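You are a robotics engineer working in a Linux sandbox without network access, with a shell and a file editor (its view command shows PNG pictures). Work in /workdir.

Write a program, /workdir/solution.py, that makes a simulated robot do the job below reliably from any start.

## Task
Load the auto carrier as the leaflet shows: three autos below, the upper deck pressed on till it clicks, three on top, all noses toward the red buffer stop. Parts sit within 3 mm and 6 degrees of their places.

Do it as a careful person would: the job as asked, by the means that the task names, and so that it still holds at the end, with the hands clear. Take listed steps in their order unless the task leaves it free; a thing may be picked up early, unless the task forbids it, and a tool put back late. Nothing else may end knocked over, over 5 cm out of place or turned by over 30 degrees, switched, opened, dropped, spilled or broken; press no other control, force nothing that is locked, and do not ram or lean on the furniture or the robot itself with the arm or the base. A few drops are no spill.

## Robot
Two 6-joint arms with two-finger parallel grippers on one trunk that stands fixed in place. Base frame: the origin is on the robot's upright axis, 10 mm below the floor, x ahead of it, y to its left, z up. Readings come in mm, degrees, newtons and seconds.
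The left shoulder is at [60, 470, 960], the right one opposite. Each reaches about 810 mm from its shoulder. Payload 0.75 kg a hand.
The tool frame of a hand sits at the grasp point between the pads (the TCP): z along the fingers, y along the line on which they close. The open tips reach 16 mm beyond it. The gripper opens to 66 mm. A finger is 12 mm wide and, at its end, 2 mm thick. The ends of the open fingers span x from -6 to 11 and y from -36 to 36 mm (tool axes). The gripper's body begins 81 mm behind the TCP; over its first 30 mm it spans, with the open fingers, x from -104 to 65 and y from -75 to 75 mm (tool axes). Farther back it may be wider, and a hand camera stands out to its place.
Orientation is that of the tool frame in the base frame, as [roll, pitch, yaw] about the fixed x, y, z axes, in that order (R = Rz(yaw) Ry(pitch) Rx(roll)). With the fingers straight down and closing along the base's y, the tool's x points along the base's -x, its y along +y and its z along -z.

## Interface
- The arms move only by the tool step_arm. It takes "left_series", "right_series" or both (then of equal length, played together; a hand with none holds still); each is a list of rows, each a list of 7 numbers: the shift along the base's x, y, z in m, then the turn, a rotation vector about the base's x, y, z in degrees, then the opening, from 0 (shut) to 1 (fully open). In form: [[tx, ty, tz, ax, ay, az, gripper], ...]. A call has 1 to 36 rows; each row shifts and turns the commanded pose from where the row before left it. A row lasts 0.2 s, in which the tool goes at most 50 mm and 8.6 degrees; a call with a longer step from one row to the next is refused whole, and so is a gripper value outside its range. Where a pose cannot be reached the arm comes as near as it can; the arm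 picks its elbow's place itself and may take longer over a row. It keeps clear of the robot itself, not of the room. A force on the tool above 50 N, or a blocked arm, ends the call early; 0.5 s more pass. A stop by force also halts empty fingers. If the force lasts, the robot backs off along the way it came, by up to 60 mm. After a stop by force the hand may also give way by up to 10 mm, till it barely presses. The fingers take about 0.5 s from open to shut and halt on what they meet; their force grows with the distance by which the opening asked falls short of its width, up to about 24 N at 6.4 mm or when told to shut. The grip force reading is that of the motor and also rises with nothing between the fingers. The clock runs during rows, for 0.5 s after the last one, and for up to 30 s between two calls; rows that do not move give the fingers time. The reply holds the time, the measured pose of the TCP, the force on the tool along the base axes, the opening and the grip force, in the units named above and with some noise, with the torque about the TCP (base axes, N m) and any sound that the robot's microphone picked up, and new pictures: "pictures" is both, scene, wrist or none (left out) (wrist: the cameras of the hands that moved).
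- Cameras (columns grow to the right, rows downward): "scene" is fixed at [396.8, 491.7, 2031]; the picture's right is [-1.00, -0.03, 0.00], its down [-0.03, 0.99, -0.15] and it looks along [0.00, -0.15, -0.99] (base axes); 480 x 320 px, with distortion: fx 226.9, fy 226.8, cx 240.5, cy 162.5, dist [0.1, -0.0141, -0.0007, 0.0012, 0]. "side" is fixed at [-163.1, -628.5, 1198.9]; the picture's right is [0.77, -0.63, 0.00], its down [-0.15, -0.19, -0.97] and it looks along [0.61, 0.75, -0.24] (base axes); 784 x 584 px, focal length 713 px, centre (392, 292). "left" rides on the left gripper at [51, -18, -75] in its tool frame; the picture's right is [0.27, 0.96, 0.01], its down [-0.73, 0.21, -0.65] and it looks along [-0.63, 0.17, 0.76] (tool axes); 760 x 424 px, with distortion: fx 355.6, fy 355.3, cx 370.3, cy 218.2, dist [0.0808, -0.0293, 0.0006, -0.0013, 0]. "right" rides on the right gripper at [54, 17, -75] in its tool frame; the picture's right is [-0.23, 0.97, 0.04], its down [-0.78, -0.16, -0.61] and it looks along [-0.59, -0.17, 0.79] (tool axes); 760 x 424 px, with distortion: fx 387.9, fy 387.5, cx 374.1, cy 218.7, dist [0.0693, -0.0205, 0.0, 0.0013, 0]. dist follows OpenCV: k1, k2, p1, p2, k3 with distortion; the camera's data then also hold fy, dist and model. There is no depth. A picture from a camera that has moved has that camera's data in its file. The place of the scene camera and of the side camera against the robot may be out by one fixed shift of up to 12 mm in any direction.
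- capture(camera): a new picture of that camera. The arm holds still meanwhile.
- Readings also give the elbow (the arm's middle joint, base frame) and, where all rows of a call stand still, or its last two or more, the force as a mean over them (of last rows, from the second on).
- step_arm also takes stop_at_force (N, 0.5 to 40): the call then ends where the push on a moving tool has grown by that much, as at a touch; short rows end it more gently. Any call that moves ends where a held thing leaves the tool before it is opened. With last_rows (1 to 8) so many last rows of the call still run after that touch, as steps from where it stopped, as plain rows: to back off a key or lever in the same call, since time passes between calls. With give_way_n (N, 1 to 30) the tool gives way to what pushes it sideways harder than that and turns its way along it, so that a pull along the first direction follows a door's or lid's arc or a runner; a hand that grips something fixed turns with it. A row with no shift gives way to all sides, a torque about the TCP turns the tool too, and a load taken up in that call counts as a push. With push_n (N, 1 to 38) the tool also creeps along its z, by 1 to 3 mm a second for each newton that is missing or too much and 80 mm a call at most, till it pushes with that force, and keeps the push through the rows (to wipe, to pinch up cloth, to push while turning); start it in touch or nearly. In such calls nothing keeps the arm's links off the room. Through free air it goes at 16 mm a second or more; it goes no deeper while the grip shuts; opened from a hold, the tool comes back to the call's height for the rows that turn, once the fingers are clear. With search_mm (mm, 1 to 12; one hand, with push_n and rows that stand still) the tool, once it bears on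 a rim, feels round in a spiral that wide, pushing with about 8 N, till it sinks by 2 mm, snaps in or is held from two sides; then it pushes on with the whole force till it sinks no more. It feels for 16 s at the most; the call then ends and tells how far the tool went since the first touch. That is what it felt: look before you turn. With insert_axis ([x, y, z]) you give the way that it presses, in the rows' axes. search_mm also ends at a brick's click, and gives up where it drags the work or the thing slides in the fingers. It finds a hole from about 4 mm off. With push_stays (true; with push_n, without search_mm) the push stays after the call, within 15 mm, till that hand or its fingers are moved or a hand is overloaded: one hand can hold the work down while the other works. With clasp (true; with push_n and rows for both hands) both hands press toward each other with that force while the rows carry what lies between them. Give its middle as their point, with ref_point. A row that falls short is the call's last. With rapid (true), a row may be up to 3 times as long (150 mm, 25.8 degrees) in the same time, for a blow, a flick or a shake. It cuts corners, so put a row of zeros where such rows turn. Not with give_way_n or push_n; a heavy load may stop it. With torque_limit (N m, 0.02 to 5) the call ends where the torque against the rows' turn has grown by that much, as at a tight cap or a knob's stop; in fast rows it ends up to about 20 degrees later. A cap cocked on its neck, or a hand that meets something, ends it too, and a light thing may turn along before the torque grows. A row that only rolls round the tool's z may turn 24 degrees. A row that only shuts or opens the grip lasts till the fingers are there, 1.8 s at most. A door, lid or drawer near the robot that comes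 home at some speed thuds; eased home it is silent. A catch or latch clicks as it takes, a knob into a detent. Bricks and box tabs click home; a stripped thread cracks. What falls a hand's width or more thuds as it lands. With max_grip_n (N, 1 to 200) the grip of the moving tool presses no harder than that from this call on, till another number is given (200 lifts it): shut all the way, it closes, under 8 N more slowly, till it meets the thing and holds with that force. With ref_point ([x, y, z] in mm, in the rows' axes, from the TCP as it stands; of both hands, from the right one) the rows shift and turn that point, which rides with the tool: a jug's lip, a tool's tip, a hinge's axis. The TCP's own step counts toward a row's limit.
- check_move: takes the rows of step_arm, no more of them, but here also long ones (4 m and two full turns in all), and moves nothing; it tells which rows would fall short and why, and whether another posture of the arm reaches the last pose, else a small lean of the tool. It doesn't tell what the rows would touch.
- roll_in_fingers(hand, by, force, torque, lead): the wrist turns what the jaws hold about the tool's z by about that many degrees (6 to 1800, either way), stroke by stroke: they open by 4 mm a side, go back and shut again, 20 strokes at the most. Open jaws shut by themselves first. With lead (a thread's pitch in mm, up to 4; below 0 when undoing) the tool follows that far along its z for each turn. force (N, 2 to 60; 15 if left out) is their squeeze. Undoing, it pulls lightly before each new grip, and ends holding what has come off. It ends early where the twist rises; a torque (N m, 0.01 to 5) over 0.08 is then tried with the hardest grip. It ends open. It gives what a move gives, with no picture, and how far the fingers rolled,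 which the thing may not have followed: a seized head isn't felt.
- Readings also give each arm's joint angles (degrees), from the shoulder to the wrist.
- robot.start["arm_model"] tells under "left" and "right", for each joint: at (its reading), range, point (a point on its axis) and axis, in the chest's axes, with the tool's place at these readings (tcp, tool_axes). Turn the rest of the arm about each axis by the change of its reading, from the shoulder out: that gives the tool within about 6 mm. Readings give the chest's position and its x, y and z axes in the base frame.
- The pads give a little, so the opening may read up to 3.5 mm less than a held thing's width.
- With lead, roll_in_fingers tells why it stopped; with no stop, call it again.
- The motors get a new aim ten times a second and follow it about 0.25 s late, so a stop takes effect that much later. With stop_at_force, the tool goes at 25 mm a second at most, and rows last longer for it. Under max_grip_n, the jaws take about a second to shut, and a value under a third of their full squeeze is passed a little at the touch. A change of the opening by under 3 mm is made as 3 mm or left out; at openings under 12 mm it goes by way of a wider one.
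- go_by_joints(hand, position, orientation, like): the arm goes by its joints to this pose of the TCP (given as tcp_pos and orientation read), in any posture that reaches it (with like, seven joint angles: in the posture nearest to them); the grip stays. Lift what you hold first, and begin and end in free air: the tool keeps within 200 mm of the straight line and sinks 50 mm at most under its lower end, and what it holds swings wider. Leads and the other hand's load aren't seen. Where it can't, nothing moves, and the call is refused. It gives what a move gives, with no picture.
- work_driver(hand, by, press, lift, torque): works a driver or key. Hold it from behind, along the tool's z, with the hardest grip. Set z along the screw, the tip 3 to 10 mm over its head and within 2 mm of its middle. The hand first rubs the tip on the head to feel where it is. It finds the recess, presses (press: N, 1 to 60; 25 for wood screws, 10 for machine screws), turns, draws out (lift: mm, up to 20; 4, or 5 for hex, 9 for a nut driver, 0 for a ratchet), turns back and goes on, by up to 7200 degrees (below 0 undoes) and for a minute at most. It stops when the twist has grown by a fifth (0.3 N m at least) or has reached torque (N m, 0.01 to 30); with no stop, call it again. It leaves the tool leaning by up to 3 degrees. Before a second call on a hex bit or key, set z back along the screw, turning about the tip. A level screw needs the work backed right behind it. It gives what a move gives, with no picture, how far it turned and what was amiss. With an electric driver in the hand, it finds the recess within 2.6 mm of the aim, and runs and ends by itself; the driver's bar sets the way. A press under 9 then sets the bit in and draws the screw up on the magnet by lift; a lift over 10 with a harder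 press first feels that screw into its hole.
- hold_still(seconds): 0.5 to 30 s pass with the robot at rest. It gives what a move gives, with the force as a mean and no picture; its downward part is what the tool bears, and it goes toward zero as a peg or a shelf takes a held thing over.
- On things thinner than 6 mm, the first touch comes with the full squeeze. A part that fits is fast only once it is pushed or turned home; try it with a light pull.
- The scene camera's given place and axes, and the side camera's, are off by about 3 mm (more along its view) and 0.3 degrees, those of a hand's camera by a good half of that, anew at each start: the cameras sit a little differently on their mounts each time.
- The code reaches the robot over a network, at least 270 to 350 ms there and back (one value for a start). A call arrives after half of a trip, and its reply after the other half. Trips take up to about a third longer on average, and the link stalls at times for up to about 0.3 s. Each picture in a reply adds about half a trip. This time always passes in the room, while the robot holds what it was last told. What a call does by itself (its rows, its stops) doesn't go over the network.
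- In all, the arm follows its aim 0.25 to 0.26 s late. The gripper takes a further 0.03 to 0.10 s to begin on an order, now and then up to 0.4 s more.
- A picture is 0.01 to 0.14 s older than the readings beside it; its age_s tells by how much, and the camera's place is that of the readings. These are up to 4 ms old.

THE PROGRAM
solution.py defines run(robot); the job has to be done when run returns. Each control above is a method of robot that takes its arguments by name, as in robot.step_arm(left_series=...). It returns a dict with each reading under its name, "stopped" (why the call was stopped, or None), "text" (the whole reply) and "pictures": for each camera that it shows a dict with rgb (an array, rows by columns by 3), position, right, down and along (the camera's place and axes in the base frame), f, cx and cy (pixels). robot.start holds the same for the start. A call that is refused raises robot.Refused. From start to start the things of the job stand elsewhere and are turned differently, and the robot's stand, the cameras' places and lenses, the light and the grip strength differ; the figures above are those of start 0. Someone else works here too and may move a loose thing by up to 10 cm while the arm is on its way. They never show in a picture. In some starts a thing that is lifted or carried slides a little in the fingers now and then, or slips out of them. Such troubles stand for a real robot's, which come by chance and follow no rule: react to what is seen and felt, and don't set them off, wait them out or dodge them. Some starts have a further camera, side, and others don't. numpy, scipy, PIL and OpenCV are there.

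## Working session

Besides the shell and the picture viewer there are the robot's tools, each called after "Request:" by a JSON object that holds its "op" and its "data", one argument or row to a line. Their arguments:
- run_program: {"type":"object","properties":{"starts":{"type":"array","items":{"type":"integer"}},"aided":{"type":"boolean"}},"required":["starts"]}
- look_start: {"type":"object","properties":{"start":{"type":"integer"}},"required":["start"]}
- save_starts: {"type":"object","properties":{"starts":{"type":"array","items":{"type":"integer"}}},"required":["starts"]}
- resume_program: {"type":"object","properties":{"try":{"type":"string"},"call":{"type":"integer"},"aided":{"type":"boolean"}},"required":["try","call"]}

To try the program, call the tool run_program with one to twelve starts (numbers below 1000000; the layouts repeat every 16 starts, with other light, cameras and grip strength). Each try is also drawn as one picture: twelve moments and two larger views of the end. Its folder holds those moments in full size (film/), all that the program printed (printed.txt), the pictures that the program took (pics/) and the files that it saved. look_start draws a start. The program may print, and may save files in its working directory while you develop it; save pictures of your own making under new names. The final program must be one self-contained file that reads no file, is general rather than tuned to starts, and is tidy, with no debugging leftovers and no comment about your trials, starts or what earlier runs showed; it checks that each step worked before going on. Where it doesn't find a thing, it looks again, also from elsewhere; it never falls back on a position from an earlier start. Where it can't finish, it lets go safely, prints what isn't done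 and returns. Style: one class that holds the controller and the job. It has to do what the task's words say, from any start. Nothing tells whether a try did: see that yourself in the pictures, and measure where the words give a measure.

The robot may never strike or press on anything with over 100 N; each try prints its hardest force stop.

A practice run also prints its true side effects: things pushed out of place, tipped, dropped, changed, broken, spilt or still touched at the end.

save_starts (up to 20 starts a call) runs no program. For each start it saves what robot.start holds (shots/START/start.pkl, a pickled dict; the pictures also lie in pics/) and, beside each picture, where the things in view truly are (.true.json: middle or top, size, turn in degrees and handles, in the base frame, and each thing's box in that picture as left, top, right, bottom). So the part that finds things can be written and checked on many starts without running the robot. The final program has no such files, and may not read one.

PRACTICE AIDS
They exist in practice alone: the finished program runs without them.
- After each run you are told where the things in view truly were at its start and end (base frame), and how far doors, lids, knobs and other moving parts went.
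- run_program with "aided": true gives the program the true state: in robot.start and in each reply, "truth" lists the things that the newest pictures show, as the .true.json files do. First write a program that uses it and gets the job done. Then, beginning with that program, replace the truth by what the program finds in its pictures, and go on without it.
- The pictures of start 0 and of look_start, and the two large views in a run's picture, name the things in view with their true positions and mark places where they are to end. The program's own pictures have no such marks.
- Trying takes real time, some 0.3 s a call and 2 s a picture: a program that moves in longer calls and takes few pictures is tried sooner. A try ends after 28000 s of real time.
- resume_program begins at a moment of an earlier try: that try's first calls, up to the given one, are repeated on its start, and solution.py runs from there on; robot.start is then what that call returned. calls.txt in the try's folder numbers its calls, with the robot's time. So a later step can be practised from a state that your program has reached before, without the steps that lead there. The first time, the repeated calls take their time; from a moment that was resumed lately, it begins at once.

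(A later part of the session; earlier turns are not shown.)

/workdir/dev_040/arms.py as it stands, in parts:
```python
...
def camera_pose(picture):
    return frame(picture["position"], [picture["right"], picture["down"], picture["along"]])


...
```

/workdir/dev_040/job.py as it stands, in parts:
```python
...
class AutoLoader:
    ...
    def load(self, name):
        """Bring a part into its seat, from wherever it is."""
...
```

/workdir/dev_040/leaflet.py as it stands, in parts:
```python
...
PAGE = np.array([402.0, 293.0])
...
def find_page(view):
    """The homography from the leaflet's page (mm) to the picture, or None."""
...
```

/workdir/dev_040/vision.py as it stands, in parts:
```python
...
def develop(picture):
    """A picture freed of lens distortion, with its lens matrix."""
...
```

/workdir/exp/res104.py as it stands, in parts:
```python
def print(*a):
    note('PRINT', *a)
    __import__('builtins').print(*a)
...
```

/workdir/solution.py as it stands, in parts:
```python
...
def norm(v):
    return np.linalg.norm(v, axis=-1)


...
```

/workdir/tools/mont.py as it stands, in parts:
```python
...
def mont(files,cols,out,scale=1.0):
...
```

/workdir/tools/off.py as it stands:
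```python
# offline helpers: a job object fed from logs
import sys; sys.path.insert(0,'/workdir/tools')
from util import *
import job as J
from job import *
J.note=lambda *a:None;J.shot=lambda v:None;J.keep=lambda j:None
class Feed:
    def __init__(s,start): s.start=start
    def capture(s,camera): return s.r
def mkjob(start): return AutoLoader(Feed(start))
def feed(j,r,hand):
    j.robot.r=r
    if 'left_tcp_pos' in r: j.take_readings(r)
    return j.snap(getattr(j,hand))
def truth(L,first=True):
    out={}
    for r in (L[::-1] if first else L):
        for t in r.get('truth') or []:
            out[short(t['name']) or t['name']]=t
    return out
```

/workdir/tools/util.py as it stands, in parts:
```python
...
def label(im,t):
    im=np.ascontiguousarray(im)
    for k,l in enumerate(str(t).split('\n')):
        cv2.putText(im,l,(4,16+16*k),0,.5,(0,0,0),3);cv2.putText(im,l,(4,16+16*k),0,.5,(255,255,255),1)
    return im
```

Request:
{"op": "run_program", "data": {
  "starts": [138,139,140,141,142,143,144,145,146,147,148,149]
}}

```text
start 138: the program ran to its end; ended at 661 s after 295 calls; force stops 0; side effects: none; picture: runs/040_start138/film.png
truly, at the start (base frame, mm): auto carrier middle [501.0, 160.0, 822.0], turned 38.0 degrees; red model coupe middle [470.0, -294.0, 815.0], turned -31.0 degrees; orange model wagon middle [466.0, -204.0, 815.0], turned 110.0 degrees; yellow model pickup middle [534.0, -268.0, 815.0], turned -89.0 degrees; blue model van middle [476.0, -75.0, 815.0], turned 133.0 degrees; white model coupe middle [525.0, -145.0, 815.0], turned -73.0 degrees; teal model wagon middle [438.0, -116.0, 815.0], turned -61.0 degrees; upper deck middle [578.0, -192.0, 820.0], turned 93.0 degrees; sliding door of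 the long model boxcar middle [659.0, 172.0, 834.0], slid to -0.0 (shut 0.0, open 25.0); long model boxcar middle [676.0, 174.0, 831.0], turned -84.0 degrees; brake end truck of the long model boxcar middle [668.0, 240.0, 810.0], turned to -0.0 degrees (shut -15.0, open 15.0); plain end truck of the long model boxcar middle [683.0, 108.0, 810.0], turned to 0.0 degrees (shut -15.0, open 15.0); roofwalk model boxcar middle [714.0, 163.0, 829.0], turned -84.0 degrees; board of autos middle [523.0, -176.0, 804.0], turned -82.0 degrees; auto carrier leaflet middle [413.0, 558.0, 928.0], turned -81.0 degrees
truly, at the end (base frame, mm): auto carrier middle [502.0, 160.0, 822.0], turned 38.0 degrees; red model coupe middle [445.0, 115.0, 845.0], turned 38.0 degrees; orange model wagon middle [501.0, 159.0, 846.0], turned 38.0 degrees; yellow model pickup middle [558.0, 203.0, 846.0], turned 38.0 degrees; blue model van middle [445.0, 115.0, 867.0], turned 37.0 degrees; white model coupe middle [501.0, 159.0, 868.0], turned 38.0 degrees; teal model wagon middle [559.0, 203.0, 869.0], turned 38.0 degrees; upper deck middle [502.0, 159.0, 850.0], turned -142.0 degrees; auto carrier leaflet middle [413.0, 558.0, 928.0], turned -81.0 degrees; board of autos middle [523.0, -176.0, 804.0], turned -82.0 degrees
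truly, parts that move: sliding door of the long model boxcar slides from 0 (shut) to 25 (open) mm: -0 at the start, -0 to -0 on the way, 0 at the end; brake end truck of the long model boxcar turns from -15 (shut) to 15 (open) degrees: -0 at the start, -0 to -0 on the way, 0 at the end; plain end truck of the long model boxcar turns from -15 (shut) to 15 (open) degrees: 0 at the start, -0.1 to 0 on the way, -0.1 at the end; tweezer leg turns from 0 (shut) to 3 (open) degrees: -0 at the start, -0 to -0 on the way, -0 at the end; inner plain end wheelset of the long model boxcar turns from 0 (shut) to 360 (open) degrees: -0.6 at the start, -0.6 to -0.6 on the way, -0.6 at the end; outer plain end wheelset of the long model boxcar turns from 0 (shut) to 360 (open) degrees: -0.2 at the start, -0.2 to -0.2 on the way, -0.2 at the end; inner brake end wheelset of the long model boxcar turns from 0 (shut) to 360 (open) degrees: -0.7 at the start, -0.7 to -0.7 on the way, -0.7 at the end; outer brake end wheelset of the long model boxcar turns from 0 (shut) to 360 (open) degrees: -0.5 at the start, -0.5 to -0.5 on the way, -0.5 at the end
The carrier is loaded.

start 139: the program ran to its end; ended at 539 s after 222 calls; force stops 0; side effects: none; picture: runs/040_start139/film.png
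truly, at the start (base frame, mm): auto carrier middle [450.0, 283.0, 817.0], turned -105.0 degrees; red model coupe middle [346.0, -94.0, 810.0], turned -142.0 degrees; teal model wagon middle [360.0, 48.0, 810.0], turned 18.0 degrees; yellow model pickup middle [428.0, -184.0, 810.0], turned -137.0 degrees; blue model van middle [356.0, -162.0, 810.0], turned 82.0 degrees; white model coupe middle [414.0, -116.0, 810.0], turned -111.0 degrees; orange model wagon middle [362.0, -34.0, 810.0], turned 170.0 degrees; upper deck middle [501.0, -34.0, 815.0], turned 78.0 degrees; board of autos middle [420.0, -65.0, 798.0], turned -93.0 degrees; sliding door of the long model boxcar middle [614.0, 261.0, 827.0], slid to -0.0 (shut 0.0, open 24.0); long model boxcar middle [630.0, 260.0, 824.0], turned -94.0 degrees; model auto transporter middle [619.0, -202.0, 891.0], turned -94.0 degrees; brake end truck of the long model boxcar middle [634.0, 322.0, 805.0], turned to -0.0 degrees (shut -15.0, open 15.0); outer brake end wheelset of the long model boxcar middle [634.0, 331.0, 804.0], turned to 0.0 degrees (shut 0.0, open 360.0); plain end truck of the long model boxcar middle [626.0, 197.0, 805.0], turned to 0.0 degrees (shut -15.0, open 15.0); roofwalk model boxcar middle [665.0, 242.0, 825.0], turned -94.0 degrees
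truly, at the end (base frame, mm): auto carrier middle [451.0, 283.0, 817.0], turned -106.0 degrees; red model coupe middle [472.0, 357.0, 842.0], turned -106.0 degrees; teal model wagon middle [450.0, 283.0, 842.0], turned -106.0 degrees; yellow model pickup middle [430.0, 209.0, 842.0], turned -105.0 degrees; blue model van middle [471.0, 358.0, 866.0], turned -106.0 degrees; white model coupe middle [450.0, 283.0, 866.0], turned -105.0 degrees; orange model wagon middle [430.0, 208.0, 866.0], turned -106.0 degrees; upper deck middle [451.0, 283.0, 847.0], turned -106.0 degrees; model auto transporter middle [619.0, -202.0, 891.0], turned -94.0 degrees; board of autos middle [420.0, -65.0, 798.0], turned -93.0 degrees; painting stand middle [619.0, -202.0, 854.0], turned -94.0 degrees; sliding door of the long model boxcar middle [614.0, 261.0, 827.0], slid to -0.0 (shut 0.0, open 24.0); kit box lid middle [631.0, -518.0, 843.0], turned -55.0 degrees; long model boxcar middle [630.0, 260.0, 824.0], turned -94.0 degrees
truly, parts that move: sliding door of the long model boxcar slides from 0 (shut) to 24 (open) mm: -0 at the start, -0 to -0 on the way, -0 at the end; brake end truck of the long model boxcar turns from -15 (shut) to 15 (open) degrees: -0 at the start, -0 to -0 on the way, -0 at the end; outer brake end wheelset of the long model boxcar turns from 0 (shut) to 360 (open) degrees: 0 at the start, 0 to 0 on the way, 0 at the end; plain end truck of the long model boxcar turns from -15 (shut) to 15 (open) degrees: 0 at the start, 0 to 0 on the way, 0 at the end; tweezer leg turns from 0 (shut) to 3 (open) degrees: -0 at the start, -0 to -0 on the way, -0 at the end; inner brake end wheelset of the long model boxcar turns from 0 (shut) to 360 (open) degrees: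 0 at the start, 0 to 0 on the way, 0 at the end; inner plain end wheelset of the long model boxcar turns from 0 (shut) to 360 (open) degrees: 0 at the start, 0 to 0 on the way, 0 at the end; outer plain end wheelset of the long model boxcar turns from 0 (shut) to 360 (open) degrees: 0 at the start, 0 to 0 on the way, 0 at the end
Setback: the white coupe is not where it was.
The carrier is loaded.

start 140: the program ran to its end; ended at 623 s after 287 calls; force stops 0; side effects: none; picture: runs/040_start140/film.png
truly, at the start (base frame, mm): auto carrier middle [491.0, 179.0, 820.0], turned -127.0 degrees; red model coupe middle [369.0, -32.0, 815.0], turned 73.0 degrees; orange model wagon middle [412.0, -275.0, 815.0], turned -20.0 degrees; yellow model pickup middle [411.0, -30.0, 815.0], turned -85.0 degrees; blue model van middle [439.0, -118.0, 815.0], turned 105.0 degrees; white model coupe middle [460.0, -214.0, 815.0], turned 171.0 degrees; teal model wagon middle [397.0, -127.0, 815.0], turned 94.0 degrees; upper deck middle [516.0, -129.0, 820.0], turned 99.0 degrees; board of autos middle [456.0, -138.0, 804.0], turned -81.0 degrees; model auto transporter middle [678.0, -322.0, 890.0], turned -91.0 degrees; tweezer leg middle [646.0, -129.0, 805.0], turned to -0.0 degrees (shut 0.0, open 3.0); steel tweezers middle [653.0, -130.0, 802.0], turned 174.0 degrees; sliding door of the long model boxcar middle [675.0, 166.0, 834.0], slid to -0.0 (shut 0.0, open 26.0); painting stand middle [678.0, -322.0, 855.0], turned -91.0 degrees; outer plain end wheelset of the long model boxcar middle [681.0, 89.0, 809.0], turned to 0.0 degrees (shut 0.0, open 360.0); plain end truck of the long model boxcar middle [682.0, 98.0, 810.0], turned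 to 0.0 degrees (shut -15.0, open 15.0)
truly, at the end (base frame, mm): auto carrier middle [491.0, 179.0, 820.0], turned -127.0 degrees; red model coupe middle [534.0, 236.0, 843.0], turned -127.0 degrees; orange model wagon middle [491.0, 179.0, 843.0], turned -127.0 degrees; yellow model pickup middle [449.0, 123.0, 843.0], turned -126.0 degrees; blue model van middle [533.0, 235.0, 865.0], turned -127.0 degrees; white model coupe middle [491.0, 179.0, 865.0], turned -127.0 degrees; teal model wagon middle [449.0, 122.0, 865.0], turned -127.0 degrees; upper deck middle [491.0, 179.0, 848.0], turned -127.0 degrees; board of autos middle [456.0, -138.0, 804.0], turned -81.0 degrees; model auto transporter middle [678.0, -322.0, 890.0], turned -91.0 degrees; auto carrier leaflet middle [550.0, 565.0, 927.0], turned -98.0 degrees
truly, parts that move: tweezer leg turns from 0 (shut) to 3 (open) degrees: -0 at the start, -0 to -0 on the way, -0 at the end; sliding door of the long model boxcar slides from 0 (shut) to 26 (open) mm: -0 at the start, -0 to -0 on the way, -0 at the end; outer plain end wheelset of the long model boxcar turns from 0 (shut) to 360 (open) degrees: 0 at the start, 0 to 0 on the way, 0 at the end; plain end truck of the long model boxcar turns from -15 (shut) to 15 (open) degrees: 0 at the start, 0 to 0 on the way, 0 at the end; inner brake end wheelset of the long model boxcar turns from 0 (shut) to 360 (open) degrees: 0 at the start, 0 to 0 on the way, 0 at the end; brake end truck of the long model boxcar turns from -15 (shut) to 15 (open) degrees: 0 at the start, 0 to 0 on the way, 0 at the end; inner plain end wheelset of the long model boxcar turns from 0 (shut) to 360 (open) degrees: 0 at the start, 0 to 0 on the way, 0 at the end; outer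 brake end wheelset of the long model boxcar turns from 0 (shut) to 360 (open) degrees: 0 at the start, 0 to 0 on the way, 0 at the end
The carrier is loaded.

start 141: the program ran to its end; ended at 643 s after 273 calls; force stops 0; side effects: none; picture: runs/040_start141/film.png
truly, at the start (base frame, mm): auto carrier middle [466.0, 274.0, 824.0], turned -3.0 degrees; red model coupe middle [360.0, -55.0, 817.0], turned 146.0 degrees; orange model wagon middle [400.0, -295.0, 817.0], turned 105.0 degrees; yellow model pickup middle [408.0, -208.0, 817.0], turned -153.0 degrees; blue model van middle [378.0, -149.0, 817.0], turned -38.0 degrees; white model coupe middle [322.0, -248.0, 817.0], turned -127.0 degrees; teal model wagon middle [425.0, -90.0, 817.0], turned 58.0 degrees; upper deck middle [494.0, -115.0, 822.0], turned -105.0 degrees; board of autos middle [409.0, -170.0, 805.0], turned -95.0 degrees; model auto transporter middle [586.0, -310.0, 904.0], turned -97.0 degrees; painting stand middle [586.0, -310.0, 864.0], turned -97.0 degrees; tweezer leg middle [632.0, -144.0, 807.0], turned to -0.0 degrees (shut 0.0, open 3.0); steel tweezers middle [640.0, -145.0, 804.0], turned 172.0 degrees; sliding door of the long model boxcar middle [624.0, 201.0, 834.0], slid to 0.0 (shut 0.0, open 24.0); long model boxcar middle [640.0, 200.0, 831.0], turned -94.0 degrees; plain end truck of the long model boxcar middle [636.0, 137.0, 811.0], turned to 0.0 degrees (shut -15.0, open 15.0)
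truly, at the end (base frame, mm): auto carrier middle [467.0, 273.0, 824.0], turned -3.0 degrees; red model coupe middle [392.0, 277.0, 848.0], turned -3.0 degrees; orange model wagon middle [466.0, 273.0, 849.0], turned -3.0 degrees; yellow model pickup middle [540.0, 269.0, 849.0], turned -3.0 degrees; blue model van middle [392.0, 278.0, 871.0], turned -3.0 degrees; white model coupe middle [466.0, 273.0, 872.0], turned -3.0 degrees; teal model wagon middle [540.0, 269.0, 873.0], turned -3.0 degrees; upper deck middle [466.0, 273.0, 854.0], turned -3.0 degrees; board of autos middle [409.0, -170.0, 805.0], turned -95.0 degrees; model auto transporter middle [586.0, -310.0, 904.0], turned -97.0 degrees; painting stand middle [586.0, -310.0, 864.0], turned -97.0 degrees; auto carrier leaflet middle [470.0, 586.0, 931.0], turned -94.0 degrees; kit box lid middle [567.0, -581.0, 849.0], turned -99.0 degrees; sliding door of the long model boxcar middle [624.0, 201.0, 834.0], slid to 0.0 (shut 0.0, open 24.0); kit box middle [567.0, -581.0, 831.0], turned -99.0 degrees; tweezer leg middle [632.0, -144.0, 807.0], turned to -0.0 degrees (shut 0.0, open 3.0)
truly, parts that move: tweezer leg turns from 0 (shut) to 3 (open) degrees: -0 at the start, -0 to -0 on the way, -0 at the end; sliding door of the long model boxcar slides from 0 (shut) to 24 (open) mm: 0 at the start, 0 to 0 on the way, 0 at the end; plain end truck of the long model boxcar turns from -15 (shut) to 15 (open) degrees: 0 at the start, 0 to 0 on the way, -0 at the end; brake end truck of the long model boxcar turns from -15 (shut) to 15 (open) degrees: -0 at the start, -0 to -0 on the way, 0 at the end; inner plain end wheelset of the long model boxcar turns from 0 (shut) to 360 (open) degrees: 0 at the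 start, -1.1 to 0 on the way, -1.1 at the end; outer plain end wheelset of the long model boxcar turns from 0 (shut) to 360 (open) degrees: -0.9 at the start, -0.9 to -0.9 on the way, -0.9 at the end
The carrier is loaded.

start 142: the program ran to its end; ended at 644 s after 266 calls; force stops 0; side effects: none; picture: runs/040_start142/film.png
truly, at the start (base frame, mm): auto carrier middle [468.0, 225.0, 826.0], turned -5.0 degrees; red model coupe middle [321.0, -71.0, 817.0], turned -41.0 degrees; orange model wagon middle [321.0, -150.0, 819.0], turned 47.0 degrees; yellow model pickup middle [362.0, -230.0, 819.0], turned -156.0 degrees; blue model van middle [301.0, -236.0, 819.0], turned 109.0 degrees; white model coupe middle [339.0, 28.0, 818.0], turned 26.0 degrees; teal model wagon middle [388.0, -13.0, 819.0], turned -85.0 degrees; upper deck middle [482.0, -59.0, 824.0], turned -117.0 degrees; board of autos middle [398.0, -120.0, 808.0], turned -96.0 degrees; model auto transporter middle [591.0, -229.0, 893.0], turned -97.0 degrees; painting stand middle [591.0, -229.0, 859.0], turned -97.0 degrees; tweezer leg middle [595.0, -75.0, 810.0], turned to -0.0 degrees (shut 0.0, open 3.0); sliding door of the long model boxcar middle [626.0, 219.0, 839.0], slid to -0.0 (shut 0.0, open 26.0); steel tweezers middle [602.0, -78.0, 806.0], turned 161.0 degrees; plain end truck of the long model boxcar middle [633.0, 150.0, 815.0], turned to 0.0 degrees (shut -15.0, open 15.0); long model boxcar middle [642.0, 217.0, 835.0], turned -98.0 degrees
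truly, at the end (base frame, mm): auto carrier middle [468.0, 225.0, 826.0], turned -5.0 degrees; red model coupe middle [398.0, 232.0, 848.0], turned -4.0 degrees; orange model wagon middle [467.0, 225.0, 848.0], turned -5.0 degrees; yellow model pickup middle [537.0, 219.0, 849.0], turned -5.0 degrees; blue model van middle [398.0, 232.0, 869.0], turned -6.0 degrees; white model coupe middle [467.0, 226.0, 870.0], turned -5.0 degrees; teal model wagon middle [537.0, 220.0, 871.0], turned -6.0 degrees; upper deck middle [467.0, 225.0, 853.0], turned -5.0 degrees; board of autos middle [398.0, -121.0, 808.0], turned -96.0 degrees; model auto transporter middle [591.0, -229.0, 893.0], turned -97.0 degrees; kit box lid middle [531.0, -510.0, 852.0], turned -63.0 degrees; kit box middle [531.0, -510.0, 834.0], turned -63.0 degrees; painting stand middle [591.0, -229.0, 859.0], turned -97.0 degrees; resin floor casting middle [662.0, -305.0, 807.0], turned -101.0 degrees
truly, parts that move: tweezer leg turns from 0 (shut) to 3 (open) degrees: -0 at the start, -0 to -0 on the way, -0 at the end; sliding door of the long model boxcar slides from 0 (shut) to 26 (open) mm: -0 at the start, -0 to -0 on the way, -0 at the end; plain end truck of the long model boxcar turns from -15 (shut) to 15 (open) degrees: 0 at the start, 0 to 0 on the way, 0 at the end; outer brake end wheelset of the long model boxcar turns from 0 (shut) to 360 (open) degrees: 0 at the start, 0 to 0 on the way, 0 at the end; brake end truck of the long model boxcar turns from -15 (shut) to 15 (open) degrees: 0 at the start, 0 to 0 on the way, 0 at the end; outer brake end wheelset of the roofwalk model box turns from 0 (shut) to 360 (open) degrees: 0 at the start, 0 to 0 on the way, 0 at the end; outer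 plain end wheelset of the long model boxcar turns from 0 (shut) to 360 (open) degrees: 0 at the start, 0 to 0 on the way, 0 at the end
Setback: the yellow pickup is not where it was.
The carrier is loaded.

start 143: the program ran to its end; ended at 668 s after 312 calls; force stops 0; side effects: none; picture: runs/040_start143/film.png
truly, at the start (base frame, mm): auto carrier middle [543.0, 137.0, 813.0], turned 21.0 degrees; red model coupe middle [455.0, -123.0, 806.0], turned 95.0 degrees; teal model wagon middle [409.0, -15.0, 806.0], turned 23.0 degrees; yellow model pickup middle [380.0, -133.0, 806.0], turned 78.0 degrees; blue model van middle [488.0, -17.0, 806.0], turned -157.0 degrees; white model coupe middle [424.0, -213.0, 806.0], turned -82.0 degrees; orange model wagon middle [371.0, -204.0, 806.0], turned 71.0 degrees; upper deck middle [514.0, -156.0, 810.0], turned -114.0 degrees; board of autos middle [449.0, -136.0, 795.0], turned -107.0 degrees; model auto transporter middle [620.0, -263.0, 890.0], turned -114.0 degrees; painting stand middle [620.0, -263.0, 852.0], turned -114.0 degrees; tweezer leg middle [649.0, -129.0, 797.0], turned to -0.0 degrees (shut 0.0, open 3.0); steel tweezers middle [656.0, -130.0, 793.0], turned 171.0 degrees; rod tube stopper middle [708.0, -73.0, 800.0], turned -7.0 degrees; sliding door of the long model boxcar middle [703.0, 157.0, 824.0], slid to 0.0 (shut 0.0, open 24.0)
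truly, at the end (base frame, mm): auto carrier middle [543.0, 135.0, 813.0], turned 20.0 degrees; red model coupe middle [476.0, 111.0, 835.0], turned 20.0 degrees; teal model wagon middle [542.0, 136.0, 836.0], turned 20.0 degrees; yellow model pickup middle [610.0, 160.0, 837.0], turned 20.0 degrees; blue model van middle [476.0, 111.0, 857.0], turned 19.0 degrees; white model coupe middle [543.0, 135.0, 858.0], turned 20.0 degrees; orange model wagon middle [609.0, 159.0, 859.0], turned 20.0 degrees; upper deck middle [543.0, 135.0, 841.0], turned 20.0 degrees; board of autos middle [449.0, -135.0, 795.0], turned -107.0 degrees; model auto transporter middle [620.0, -263.0, 890.0], turned -114.0 degrees; painting stand middle [620.0, -263.0, 852.0], turned -114.0 degrees; kit box lid middle [578.0, -579.0, 839.0], turned -65.0 degrees
truly, parts that move: tweezer leg turns from 0 (shut) to 3 (open) degrees: -0 at the start, -0 to -0 on the way, -0 at the end; sliding door of the long model boxcar slides from 0 (shut) to 24 (open) mm: 0 at the start, 0 to 0 on the way, 0 at the end; plain end truck of the long model boxcar turns from -15 (shut) to 15 (open) degrees: 0 at the start, 0 to 0 on the way, 0 at the end; brake end truck of the long model boxcar turns from -15 (shut) to 15 (open) degrees: -0 at the start, -0 to -0 on the way, -0 at the end; inner plain end wheelset of the long model boxcar turns from 0 (shut) to 360 (open) degrees: 0 at the start, 0 to 0 on the way, 0 at the end; outer plain end wheelset of the long model boxcar turns from 0 (shut) to 360 (open) degrees: 0 at the start, 0 to 0 on the way, 0 at the end
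The carrier is loaded.

start 144: the program ran to its end; ended at 599 s after 259 calls; force stops 0; side effects: none; picture: runs/040_start144/film.png
truly, at the start (base frame, mm): auto carrier middle [455.0, 221.0, 833.0], turned -134.0 degrees; red model coupe middle [410.0, -77.0, 824.0], turned -50.0 degrees; teal model wagon middle [473.0, -16.0, 824.0], turned -115.0 degrees; yellow model pickup middle [403.0, -151.0, 824.0], turned 82.0 degrees; blue model van middle [441.0, -182.0, 824.0], turned 70.0 degrees; white model coupe middle [391.0, 33.0, 822.0], turned -69.0 degrees; orange model wagon middle [478.0, 52.0, 822.0], turned -48.0 degrees; upper deck middle [544.0, -156.0, 830.0], turned -71.0 degrees; board of autos middle [468.0, -82.0, 813.0], turned -81.0 degrees; sliding door of the long model boxcar middle [603.0, 300.0, 842.0], slid to -0.0 (shut 0.0, open 24.0); long model boxcar middle [619.0, 303.0, 838.0], turned -79.0 degrees; plain end truck of the long model boxcar middle [631.0, 241.0, 819.0], turned to 0.0 degrees (shut -15.0, open 15.0); brake end truck of the long model boxcar middle [606.0, 365.0, 819.0], turned to 0.0 degrees (shut -15.0, open 15.0); roofwalk model boxcar middle [658.0, 295.0, 838.0], turned -79.0 degrees; model auto transporter middle [681.0, -150.0, 910.0], turned -74.0 degrees; heavily chipped model boxcar middle [695.0, 303.0, 837.0], turned -79.0 degrees
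truly, at the end (base frame, mm): auto carrier middle [454.0, 221.0, 833.0], turned -134.0 degrees; red model coupe middle [508.0, 276.0, 859.0], turned -134.0 degrees; teal model wagon middle [454.0, 221.0, 858.0], turned -135.0 degrees; yellow model pickup middle [400.0, 165.0, 857.0], turned -134.0 degrees; blue model van middle [508.0, 276.0, 883.0], turned -133.0 degrees; white model coupe middle [454.0, 221.0, 882.0], turned -134.0 degrees; orange model wagon middle [400.0, 165.0, 881.0], turned -134.0 degrees; upper deck middle [454.0, 221.0, 863.0], turned -134.0 degrees; board of autos middle [469.0, -81.0, 813.0], turned -82.0 degrees; sliding door of the long model boxcar middle [603.0, 300.0, 842.0], slid to -0.0 (shut 0.0, open 24.0); long model boxcar middle [619.0, 303.0, 838.0], turned -79.0 degrees; model auto transporter middle [681.0, -150.0, 910.0], turned -74.0 degrees
truly, parts that move: sliding door of the long model boxcar slides from 0 (shut) to 24 (open) mm: -0 at the start, -0 to -0 on the way, -0 at the end; plain end truck of the long model boxcar turns from -15 (shut) to 15 (open) degrees: 0 at the start, 0 to 0 on the way, 0 at the end; brake end truck of the long model boxcar turns from -15 (shut) to 15 (open) degrees: 0 at the start, 0 to 0 on the way, 0 at the end; tweezer leg turns from 0 (shut) to 3 (open) degrees: -0 at the start, -0 to -0 on the way, -0 at the end
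The carrier is loaded.

start 145: the program ran to its end; ended at 477 s after 209 calls; force stops 0; side effects: none; picture: runs/040_start145/film.png
truly, at the start (base frame, mm): auto carrier middle [538.0, 337.0, 824.0], turned -103.0 degrees; red model coupe middle [411.0, -3.0, 819.0], turned -16.0 degrees; orange model wagon middle [432.0, 76.0, 819.0], turned 78.0 degrees; yellow model pickup middle [384.0, 60.0, 819.0], turned 95.0 degrees; blue model van middle [379.0, -56.0, 819.0], turned 66.0 degrees; white model coupe middle [411.0, -155.0, 819.0], turned -172.0 degrees; teal model wagon middle [453.0, -122.0, 819.0], turned -15.0 degrees; upper deck middle [500.0, 0.0, 823.0], turned 93.0 degrees; board of autos middle [439.0, -27.0, 808.0], turned -85.0 degrees; model auto transporter middle [608.0, -166.0, 898.0], turned -104.0 degrees; painting stand middle [608.0, -166.0, 862.0], turned -104.0 degrees; sliding door of the long model boxcar middle [655.0, 284.0, 838.0], slid to 0.0 (shut 0.0, open 25.0); long model boxcar middle [671.0, 282.0, 834.0], turned -97.0 degrees; plain end truck of the long model boxcar middle [664.0, 219.0, 815.0], turned to 0.0 degrees (shut -15.0, open 15.0); tweezer leg middle [694.0, -8.0, 810.0], turned to -0.0 degrees (shut 0.0, open 3.0); rod tube stopper middle [691.0, 56.0, 813.0], turned 85.0 degrees
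truly, at the end (base frame, mm): auto carrier middle [541.0, 337.0, 824.0], turned -104.0 degrees; red model coupe middle [557.0, 402.0, 846.0], turned -104.0 degrees; orange model wagon middle [541.0, 337.0, 846.0], turned -104.0 degrees; yellow model pickup middle [525.0, 271.0, 846.0], turned -104.0 degrees; blue model van middle [557.0, 403.0, 867.0], turned -104.0 degrees; white model coupe middle [541.0, 337.0, 867.0], turned -103.0 degrees; teal model wagon middle [524.0, 271.0, 867.0], turned -104.0 degrees; upper deck middle [541.0, 337.0, 851.0], turned -104.0 degrees; model auto transporter middle [608.0, -166.0, 898.0], turned -104.0 degrees; kit box lid middle [574.0, -489.0, 853.0], turned -77.0 degrees; kit box middle [574.0, -489.0, 834.0], turned -77.0 degrees; board of autos middle [440.0, -27.0, 808.0], turned -85.0 degrees; painting stand middle [608.0, -166.0, 862.0], turned -104.0 degrees
truly, parts that move: sliding door of the long model boxcar slides from 0 (shut) to 25 (open) mm: 0 at the start, 0 to 0 on the way, 0 at the end; plain end truck of the long model boxcar turns from -15 (shut) to 15 (open) degrees: 0 at the start, 0 to 0 on the way, 0 at the end; tweezer leg turns from 0 (shut) to 3 (open) degrees: -0 at the start, -0 to -0 on the way, -0 at the end; brake end truck of the long model boxcar turns from -15 (shut) to 15 (open) degrees: -0 at the start, -0 to -0 on the way, -0 at the end; outer plain end wheelset of the long model boxcar turns from 0 (shut) to 360 (open) degrees: 0 at the start, 0 to 0 on the way, 0 at the end; outer plain end wheelset of the roofwalk model box turns from 0 (shut) to 360 (open) degrees: 0 at the start, 0 to 0 on the way, 0 at the end; outer brake end wheelset of the long model boxcar turns from 0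 (shut) to 360 (open) degrees: 0 at the start, 0 to 0 on the way, 0 at the end; inner brake end wheelset of the long model boxcar turns from 0 (shut) to 360 (open) degrees: 0 at the start, 0 to 0 on the way, 0 at the end
The carrier is loaded.

start 146: the program ran to its end; ended at 833 s after 351 calls; force stops 0; side effects: none; picture: runs/040_start146/film.png
truly, at the start (base frame, mm): auto carrier middle [468.0, 168.0, 822.0], turned -94.0 degrees; red model coupe middle [519.0, -277.0, 816.0], turned 179.0 degrees; orange model wagon middle [510.0, -186.0, 816.0], turned 113.0 degrees; yellow model pickup middle [460.0, -230.0, 816.0], turned 111.0 degrees; blue model van middle [439.0, -89.0, 816.0], turned 43.0 degrees; white model coupe middle [501.0, -71.0, 816.0], turned 129.0 degrees; teal model wagon middle [449.0, -159.0, 816.0], turned 37.0 degrees; upper deck middle [572.0, -147.0, 821.0], turned 100.0 degrees; sliding door of the long model boxcar middle [639.0, 190.0, 834.0], slid to -0.0 (shut 0.0, open 24.0); long model boxcar middle [654.0, 193.0, 830.0], turned -79.0 degrees; board of autos middle [511.0, -157.0, 805.0], turned -80.0 degrees; plain end truck of the long model boxcar middle [667.0, 131.0, 811.0], turned to 0.0 degrees (shut -15.0, open 15.0); brake end truck of the long model boxcar middle [642.0, 255.0, 811.0], turned to -0.0 degrees (shut -15.0, open 15.0); roofwalk model boxcar middle [693.0, 185.0, 831.0], turned -79.0 degrees; heavily chipped model boxcar middle [730.0, 193.0, 829.0], turned -79.0 degrees
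truly, at the end (base frame, mm): auto carrier middle [468.0, 168.0, 822.0], turned -94.0 degrees; red model coupe middle [473.0, 241.0, 846.0], turned -94.0 degrees; orange model wagon middle [468.0, 168.0, 846.0], turned -94.0 degrees; yellow model pickup middle [462.0, 94.0, 846.0], turned -94.0 degrees; blue model van middle [473.0, 241.0, 869.0], turned -94.0 degrees; white model coupe middle [468.0, 167.0, 869.0], turned -94.0 degrees; teal model wagon middle [463.0, 94.0, 869.0], turned -94.0 degrees; upper deck middle [468.0, 168.0, 851.0], turned 86.0 degrees; board of autos middle [511.0, -156.0, 805.0], turned -82.0 degrees; auto carrier leaflet middle [377.0, 598.0, 931.0], turned -80.0 degrees
truly, parts that move: sliding door of the long model boxcar slides from 0 (shut) to 24 (open) mm: -0 at the start, -0 to -0 on the way, -0 at the end; plain end truck of the long model boxcar turns from -15 (shut) to 15 (open) degrees: 0 at the start, 0 to 0 on the way, 0 at the end; brake end truck of the long model boxcar turns from -15 (shut) to 15 (open) degrees: -0 at the start, -0 to -0 on the way, -0 at the end; tweezer leg turns from 0 (shut) to 3 (open) degrees: -0 at the start, -0 to -0 on the way, -0 at the end; outer plain end wheelset of the long model boxcar turns from 0 (shut) to 360 (open) degrees: 0 at the start, 0 to 0 on the way, 0 at the end; inner plain end wheelset of the long model boxcar turns from 0 (shut) to 360 (open) degrees: 0 at the start, 0 to 0 on the way, 0 at the end; outer plain end wheelset of the roofwalk model box turns from 0 (shut) to 360 (open) degrees: 0 at the start, 0 to 0 on the way, 0 at the end; outer brake end wheelset of the long model boxcar turns from 0 (shut) to 360 (open) degrees: 0 at the start, 0 to 0 on the way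, 0 at the end
Setback: the red coupe has slipped out of the fingers.
Setback: the blue van is not where it was.
The carrier is loaded.

start 147: the program ran to its end; ended at 670 s after 300 calls; force stops 0; side effects: none; picture: runs/040_start147/film.png
truly, at the start (base frame, mm): auto carrier middle [518.0, 285.0, 813.0], turned -75.0 degrees; red model coupe middle [480.0, 1.0, 807.0], turned -75.0 degrees; teal model wagon middle [489.0, -140.0, 807.0], turned -83.0 degrees; yellow model pickup middle [566.0, -90.0, 807.0], turned 6.0 degrees; blue model van middle [484.0, -66.0, 807.0], turned -32.0 degrees; white model coupe middle [544.0, -194.0, 807.0], turned -177.0 degrees; orange model wagon middle [529.0, -30.0, 807.0], turned 98.0 degrees; upper deck middle [625.0, -61.0, 812.0], turned 99.0 degrees; board of autos middle [558.0, -93.0, 796.0], turned -86.0 degrees; sliding door of the long model boxcar middle [656.0, 280.0, 826.0], slid to 0.0 (shut 0.0, open 25.0); long model boxcar middle [672.0, 284.0, 823.0], turned -75.0 degrees; brake end truck of the long model boxcar middle [655.0, 348.0, 803.0], turned to 0.0 degrees (shut -15.0, open 15.0); plain end truck of the long model boxcar middle [689.0, 220.0, 803.0], turned to 0.0 degrees (shut -15.0, open 15.0); roofwalk model boxcar middle [711.0, 279.0, 822.0], turned -76.0 degrees
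truly, at the end (base frame, mm): auto carrier middle [517.0, 285.0, 813.0], turned -75.0 degrees; red model coupe middle [499.0, 354.0, 836.0], turned -75.0 degrees; teal model wagon middle [518.0, 285.0, 836.0], turned -74.0 degrees; yellow model pickup middle [537.0, 216.0, 836.0], turned -75.0 degrees; blue model van middle [499.0, 354.0, 859.0], turned -74.0 degrees; white model coupe middle [518.0, 285.0, 859.0], turned -74.0 degrees; orange model wagon middle [537.0, 216.0, 859.0], turned -75.0 degrees; upper deck middle [517.0, 285.0, 841.0], turned 105.0 degrees; board of autos middle [558.0, -93.0, 796.0], turned -86.0 degrees
truly, parts that move: sliding door of the long model boxcar slides from 0 (shut) to 25 (open) mm: 0 at the start, 0 to 0 on the way, 0 at the end; brake end truck of the long model boxcar turns from -15 (shut) to 15 (open) degrees: 0 at the start, 0 to 0 on the way, 0 at the end; plain end truck of the long model boxcar turns from -15 (shut) to 15 (open) degrees: 0 at the start, 0 to 0 on the way, 0 at the end; tweezer leg turns from 0 (shut) to 3 (open) degrees: -0 at the start, -0 to -0 on the way, -0 at the end; outer brake end wheelset of the long model boxcar turns from 0 (shut) to 360 (open) degrees: 0 at the start, 0 to 0 on the way, 0 at the end; inner brake end wheelset of the long model boxcar turns from 0 (shut) to 360 (open) degrees: 0 at the start, 0 to 0 on the way, 0 at the end; inner plain end wheelset of the long model boxcar turns from 0 (shut) to 360 (open) degrees: 0 at the start, 0 to 0 on the way, 0 at the end
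Setback: the teal wagon is not where it was.
The carrier is loaded.

start 148: the program ran to its end; ended at 504 s after 226 calls; force stops 0; side effects: none; picture: runs/040_start148/film.png
truly, at the start (base frame, mm): auto carrier middle [413.0, 278.0, 811.0], turned 162.0 degrees; red model coupe middle [386.0, -163.0, 806.0], turned -83.0 degrees; orange model wagon middle [400.0, 33.0, 806.0], turned -80.0 degrees; yellow model pickup middle [341.0, 44.0, 806.0], turned -132.0 degrees; blue model van middle [304.0, -140.0, 806.0], turned 121.0 degrees; white model coupe middle [323.0, -41.0, 806.0], turned -127.0 degrees; teal model wagon middle [386.0, -56.0, 806.0], turned -49.0 degrees; upper deck middle [453.0, -78.0, 810.0], turned 78.0 degrees; sliding door of the long model boxcar middle [595.0, 336.0, 826.0], slid to -0.0 (shut 0.0, open 26.0); board of autos middle [390.0, -80.0, 795.0], turned -101.0 degrees; long model boxcar middle [611.0, 335.0, 822.0], turned -93.0 degrees; plain end truck of the long model boxcar middle [608.0, 268.0, 802.0], turned to 0.0 degrees (shut -15.0, open 15.0); roofwalk model boxcar middle [647.0, 318.0, 822.0], turned -93.0 degrees; brake end truck of the long model boxcar middle [615.0, 401.0, 802.0], turned to 0.0 degrees (shut -15.0, open 15.0); heavily chipped model boxcar middle [685.0, 316.0, 820.0], turned -94.0 degrees; auto carrier leaflet middle [418.0, 652.0, 915.0], turned -89.0 degrees
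truly, at the end (base frame, mm): auto carrier middle [412.0, 278.0, 811.0], turned 162.0 degrees; red model coupe middle [475.0, 257.0, 834.0], turned 162.0 degrees; orange model wagon middle [412.0, 278.0, 833.0], turned 162.0 degrees; yellow model pickup middle [348.0, 299.0, 833.0], turned 161.0 degrees; blue model van middle [475.0, 258.0, 855.0], turned 162.0 degrees; white model coupe middle [412.0, 278.0, 854.0], turned 162.0 degrees; teal model wagon middle [349.0, 299.0, 854.0], turned 163.0 degrees; upper deck middle [412.0, 278.0, 838.0], turned 162.0 degrees; model auto transporter middle [585.0, -264.0, 885.0], turned -85.0 degrees; board of autos middle [389.0, -80.0, 795.0], turned -101.0 degrees; painting stand middle [585.0, -264.0, 849.0], turned -85.0 degrees; sliding door of the long model boxcar middle [595.0, 336.0, 826.0], slid to -0.0 (shut 0.0, open 26.0); long model boxcar middle [611.0, 335.0, 822.0], turned -93.0 degrees; plain end truck of the long model boxcar middle [608.0, 268.0, 802.0], turned to 0.0 degrees (shut -15.0, open 15.0); auto carrier leaflet middle [418.0, 652.0, 915.0], turned -89.0 degrees
truly, parts that move: sliding door of the long model boxcar slides from 0 (shut) to 26 (open) mm: -0 at the start, -0 to -0 on the way, -0 at the end; plain end truck of the long model boxcar turns from -15 (shut) to 15 (open) degrees: 0 at the start, 0 to 0 on the way, 0 at the end; brake end truck of the long model boxcar turns from -15 (shut) to 15 (open) degrees: 0 at the start, 0 to 0 on the way, 0 at the end; tweezer leg turns from 0 (shut) to 3 (open) degrees: -0 at the start, -0 to -0 on the way, -0 at the end; outer plain end wheelset of the long model boxcar turns from 0 (shut) to 360 (open) degrees: 0 at the start, 0 to 0 on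 the way, 0 at the end; inner brake end wheelset of the long model boxcar turns from 0 (shut) to 360 (open) degrees: 0 at the start, 0 to 0 on the way, 0 at the end; inner plain end wheelset of the long model boxcar turns from 0 (shut) to 360 (open) degrees: 0 at the start, 0 to 0 on the way, 0 at the end; outer brake end wheelset of the long model boxcar turns from 0 (shut) to 360 (open) degrees: 0 at the start, 0 to 0 on the way, 0 at the end
The carrier is loaded.

start 149: the program ran to its end; ended at 644 s after 273 calls; force stops 0; side effects: none; picture: runs/040_start149/film.png
truly, at the start (base frame, mm): auto carrier middle [474.0, 223.0, 825.0], turned 145.0 degrees; red model coupe middle [483.0, -235.0, 819.0], turned 53.0 degrees; teal model wagon middle [512.0, -25.0, 819.0], turned -22.0 degrees; yellow model pickup middle [442.0, -6.0, 819.0], turned 152.0 degrees; blue model van middle [515.0, -109.0, 819.0], turned 38.0 degrees; white model coupe middle [541.0, -164.0, 819.0], turned 4.0 degrees; orange model wagon middle [470.0, -165.0, 819.0], turned -138.0 degrees; upper deck middle [587.0, -84.0, 824.0], turned 99.0 degrees; sliding door of the long model boxcar middle [640.0, 280.0, 837.0], slid to 0.0 (shut 0.0, open 25.0); long model boxcar middle [656.0, 284.0, 833.0], turned -78.0 degrees; board of autos middle [529.0, -93.0, 807.0], turned -81.0 degrees
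truly, at the end (base frame, mm): auto carrier middle [474.0, 223.0, 825.0], turned 145.0 degrees; red model coupe middle [532.0, 182.0, 848.0], turned 145.0 degrees; teal model wagon middle [474.0, 223.0, 848.0], turned 145.0 degrees; yellow model pickup middle [415.0, 264.0, 847.0], turned 146.0 degrees; blue model van middle [532.0, 182.0, 870.0], turned 145.0 degrees; white model coupe middle [474.0, 222.0, 870.0], turned 145.0 degrees; orange model wagon middle [415.0, 263.0, 870.0], turned 145.0 degrees; upper deck middle [474.0, 223.0, 853.0], turned 145.0 degrees; board of autos middle [529.0, -93.0, 807.0], turned -81.0 degrees; sliding door of the long model boxcar middle [640.0, 280.0, 837.0], slid to 0.0 (shut 0.0, open 25.0)
truly, parts that move: sliding door of the long model boxcar slides from 0 (shut) to 25 (open) mm: 0 at the start, 0 to 0 on the way, 0 at the end; brake end truck of the long model boxcar turns from -15 (shut) to 15 (open) degrees: 0 at the start, 0 to 0 on the way, 0 at the end; plain end truck of the long model boxcar turns from -15 (shut) to 15 (open) degrees: 0 at the start, 0 to 0 on the way, 0 at the end; tweezer leg turns from 0 (shut) to 3 (open) degrees: -0 at the start, -0 to -0 on the way, -0 at the end; inner brake end wheelset of the long model boxcar turns from 0 (shut) to 360 (open) degrees: 0 at the start, 0 to 0 on the way, 0 at the end; outer brake end wheelset of the long model boxcar turns from 0 (shut) to 360 (open) degrees: 0 at the start, 0 to 0 on the way, 0 at the end; inner plain end wheelset of the long model boxcar turns from 0 (shut) to 360 (open) degrees: 0 at the start, 0 to 0 on the way, 0 at the end; outer plain end wheelset of the long model boxcar turns from 0 (shut) to 360 (open) degrees: 0 at the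 start, 0 to 0 on the way, 0 at the end
The carrier is loaded.
```

```bash
cd /workdir && diff solution.py dev_040/solution_040.py && echo same && cat > exp/chk040.py <<'EOF'
import numpy as np
# carrier, six autos (as listed), deck: x, y, z, turn
E={
138:[(502,160,822,38),(445,115,845,38),(501,159,846,38),(558,203,846,38),(445,115,867,37),(501,159,868,38),(559,203,869,38),(502,159,850,-142)],
139:[(451,283,817,-106),(472,357,842,-106),(450,283,842,-106),(430,209,842,-105),(471,358,866,-106),(450,283,866,-105),(430,208,866,-106),(451,283,847,-106)],
140:[(491,179,820,-127),(534,236,843,-127),(491,179,843,-127),(449,123,843,-126),(533,235,865,-127),(491,179,865,-127),(449,122,865,-127),(491,179,848,-127)],
141:[(467,273,824,-3),(392,277,848,-3),(466,273,849,-3),(540,269,849,-3),(392,278,871,-3),(466,273,872,-3),(540,269,873,-3),(466,273,854,-3)],
142:[(468,225,826,-5),(398,232,848,-4),(467,225,848,-5),(537,219,849,-5),(398,232,869,-6),(467,226,870,-5),(537,220,871,-6),(467,225,853,-5)],
143:[(543,135,813,20),(476,111,835,20),(542,136,836,20),(610,160,837,20),(476,111,857,19),(543,135,858,20),(609,159,859,20),(543,135,841,20)],
144:[(454,221,833,-134),(508,276,859,-134),(454,221,858,-135),(400,165,857,-134),(508,276,883,-133),(454,221,882,-134),(400,165,881,-134),(454,221,863,-134)],
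145:[(541,337,824,-104),(557,402,846,-104),(541,337,846,-104),(525,271,846,-104),(557,403,867,-104),(541,337,867,-103),(524,271,867,-104),(541,337,851,-104)],
146:[(468,168,822,-94),(473,241,846,-94),(468,168,846,-94),(462,94,846,-94),(473,241,869,-94),(468,167,869,-94),(463,94,869,-94),(468,168,851,86)],
147:[(517,285,813,-75),(499,354,836,-75),(518,285,836,-74),(537,216,836,-75),(499,354,859,-74),(518,285,859,-74),(537,216,859,-75),(517,285,841,105)],
148:[(412,278,811,162),(475,257,834,162),(412,278,833,162),(348,299,833,161),(475,258,855,162),(412,278,854,162),(349,299,854,163),(412,278,838,162)],
149:[(474,223,825,145),(532,182,848,145),(474,223,848,145),(415,264,847,146),(532,182,870,145),(474,222,870,145),(415,263,870,145),(474,223,853,145)]}
for s,P in E.items():
    P=np.array(P,float);c=P[0];a=np.radians(c[3]);R=np.array([[np.cos(a),np.sin(a)],[-np.sin(a),np.cos(a)]])
    L=(P[1:,:2]-c[:2])@R.T;pitch=(L[2,0]+L[5,0]-L[0,0]-L[3,0])/4
    L[:6,0]-=np.tile([-pitch,0,pitch],2)
    yaw=(P[1:7,3]-c[3]+180)%360-180
    print(s,'scale %.3f'%(pitch/72),'worst mm %.1f'%np.linalg.norm(L,axis=1).max(),'worst deg',np.abs(yaw).max(),'deck z/scale %.1f'%((P[7,2]-c[2])/(pitch/72)),'level gap/scale %.1f'%((P[4:7,2]-P[1:4,2]).mean()/(pitch/72)))
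EOF
python3 exp/chk040.py; ls runs/040_start138/pics | head -8; grep -ci "click\|snap" runs/040_start1*/calls.txt | head -3; cat tools/mont.py
```

```text
same
138 scale 0.997 worst mm 1.4 worst deg 1.0 deck z/scale 28.1 level gap/scale 22.4
139 scale 1.074 worst mm 1.5 worst deg 1.0 deck z/scale 27.9 level gap/scale 22.3
140 scale 0.980 worst mm 0.9 worst deg 1.0 deck z/scale 28.6 level gap/scale 22.5
141 scale 1.029 worst mm 1.5 worst deg 0.0 deck z/scale 29.1 level gap/scale 22.7
142 scale 0.969 worst mm 1.4 worst deg 1.0 deck z/scale 27.9 level gap/scale 22.4
143 scale 0.986 worst mm 1.4 worst deg 1.0 deck z/scale 28.4 level gap/scale 22.3
144 scale 1.075 worst mm 0.7 worst deg 1.0 deck z/scale 27.9 level gap/scale 22.3
145 scale 0.941 worst mm 0.8 worst deg 1.0 deck z/scale 28.7 level gap/scale 22.3
146 scale 1.023 worst mm 1.0 worst deg 0.0 deck z/scale 28.3 level gap/scale 22.5
147 scale 0.994 worst mm 1.5 worst deg 1.0 deck z/scale 28.2 level gap/scale 23.1
148 scale 0.925 worst mm 0.8 worst deg 1.0 deck z/scale 29.2 level gap/scale 22.7
149 scale 0.990 worst mm 1.1 worst deg 1.0 deck z/scale 28.3 level gap/scale 22.6
000_left.json
000_left.png
000_right.json
000_right.png
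000_scene.json
000_scene.png
000_side.json
000_side.png
runs/040_start138/calls.txt:0
runs/040_start139/calls.txt:0
runs/040_start140/calls.txt:0
import sys,cv2,numpy as np
def mont(files,cols,out,scale=1.0):
    ims=[cv2.imread(f) if isinstance(f,str) else f for f in files]
    ims=[cv2.resize(i,None,fx=scale,fy=scale,interpolation=cv2.INTER_AREA if scale<1 else cv2.INTER_CUBIC) for i in ims]
    h=max(i.shape[0] for i in ims);w=max(i.shape[1] for i in ims)
    rows=(len(ims)+cols-1)//cols
    M=np.zeros((rows*h,cols*w,3),np.uint8)
    for k,i in enumerate(ims):
        M[k//cols*h:k//cols*h+i.shape[0],k%cols*w:k%cols*w+i.shape[1]]=i
    cv2.imwrite(out,M)
if __name__=='__main__':
    mont(sys.argv[4:],int(sys.argv[2]),sys.argv[1],float(sys.argv[3]))
```

View /workdir/runs/040_start146/film.png

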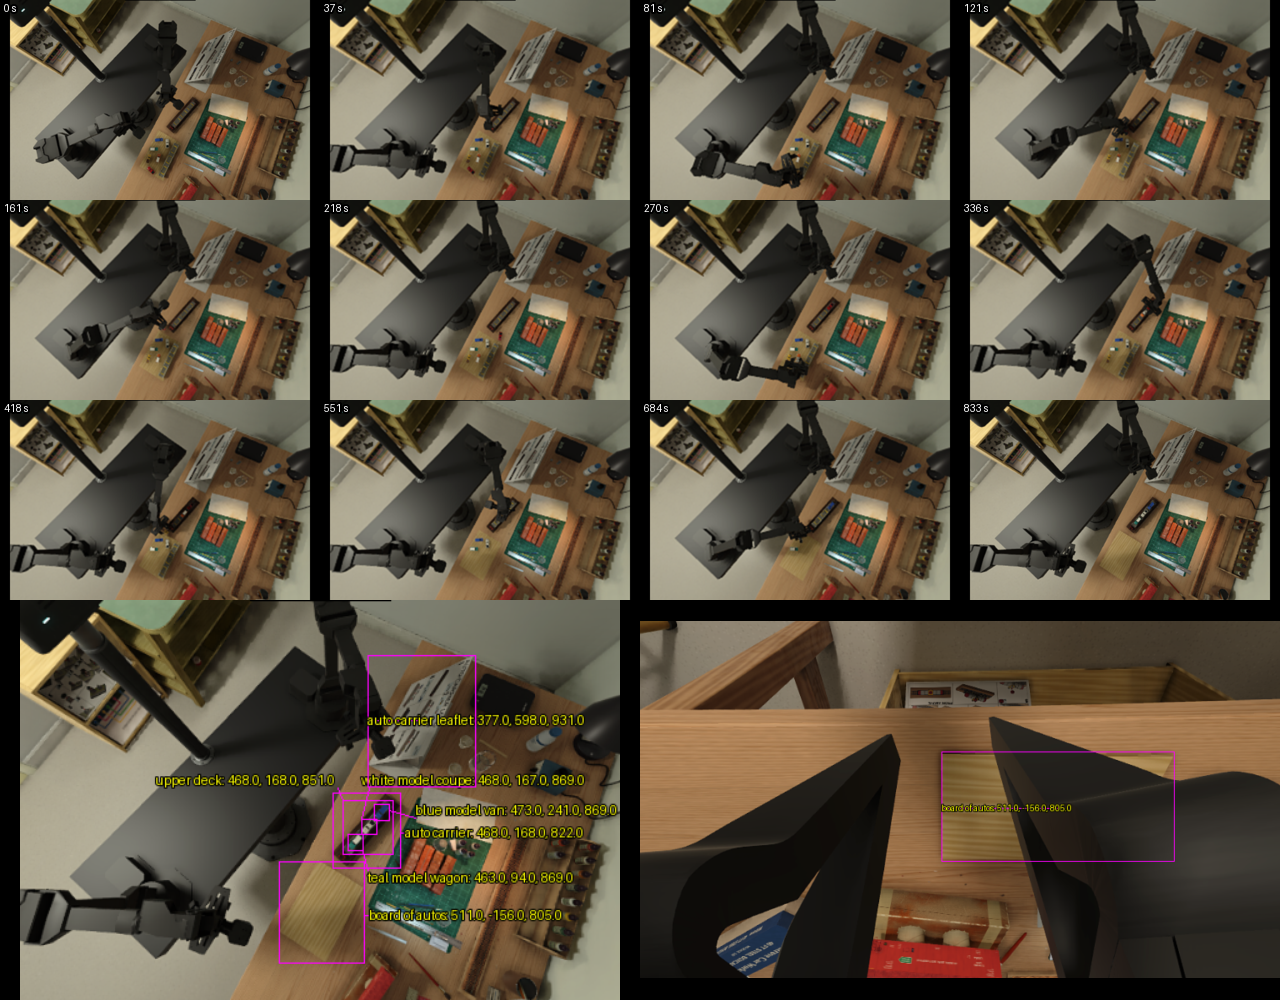

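```bash
cd /workdir && python3 - <<'EOF'
import sys,glob,json; sys.path.insert(0,'tools')
from off import *
ims=[]
for s in range(138,150):
    for f in sorted(glob.glob(f'runs/040_start{s}/pics/*_left.png'))[1:5]:
        p=json.load(open(f[:-4]+'.json'));p['rgb']=cv2.imread(f)[...,::-1].copy()
        v=develop(p);H=find_page(v)
        if H is None: continue
        k=440/PAGE[0]
        im=cv2.warpPerspective(np.clip(v.rgb[...,::-1]*1.3,0,255).astype(np.uint8),H@np.diag([1/k,1/k,1]),(440,int(PAGE[1]*k)),flags=cv2.WARP_INVERSE_MAP|cv2.INTER_CUBIC)
        ims.append(label(im,str(s)));break
mont(ims,3,'view/a.png')
EOF
```

```text
Traceback (most recent call last):
  File "<stdin>", line 7, in <module>
  File "/workdir/dev/leaflet.py", line 74, in find_page
    R = (inv(view.pose) @ turn(z=heading(view.pose) - 180 - turned) @ turn(x=-90 - PAGE_LEAN))[:3, :3]
             ^^^^^^^^^
AttributeError: 'types.SimpleNamespace' object has no attribute 'pose'
```

```bash
cd /workdir && python3 - <<'EOF'
import sys,glob,json; sys.path.insert(0,'tools')
from off import *
ims=[]
for s in range(138,150):
    for f in sorted(glob.glob(f'runs/040_start{s}/pics/*_left.png'))[1:5]:
        p=json.load(open(f[:-4]+'.json'));p['rgb']=cv2.imread(f)[...,::-1].copy()
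        v=develop(p);v.pose=camera_pose(p);H=find_page(v)
        if H is None: continue
        k=440/PAGE[0]
        im=cv2.warpPerspective(np.clip(v.rgb[...,::-1]*1.3,0,255).astype(np.uint8),H@np.diag([1/k,1/k,1]),(440,int(PAGE[1]*k)),flags=cv2.WARP_INVERSE_MAP|cv2.INTER_CUBIC)
        ims.append(label(im,str(s)));break
print(len(ims));mont(ims,3,'view/leaflets040.png')
EOF
```

```text
10
```

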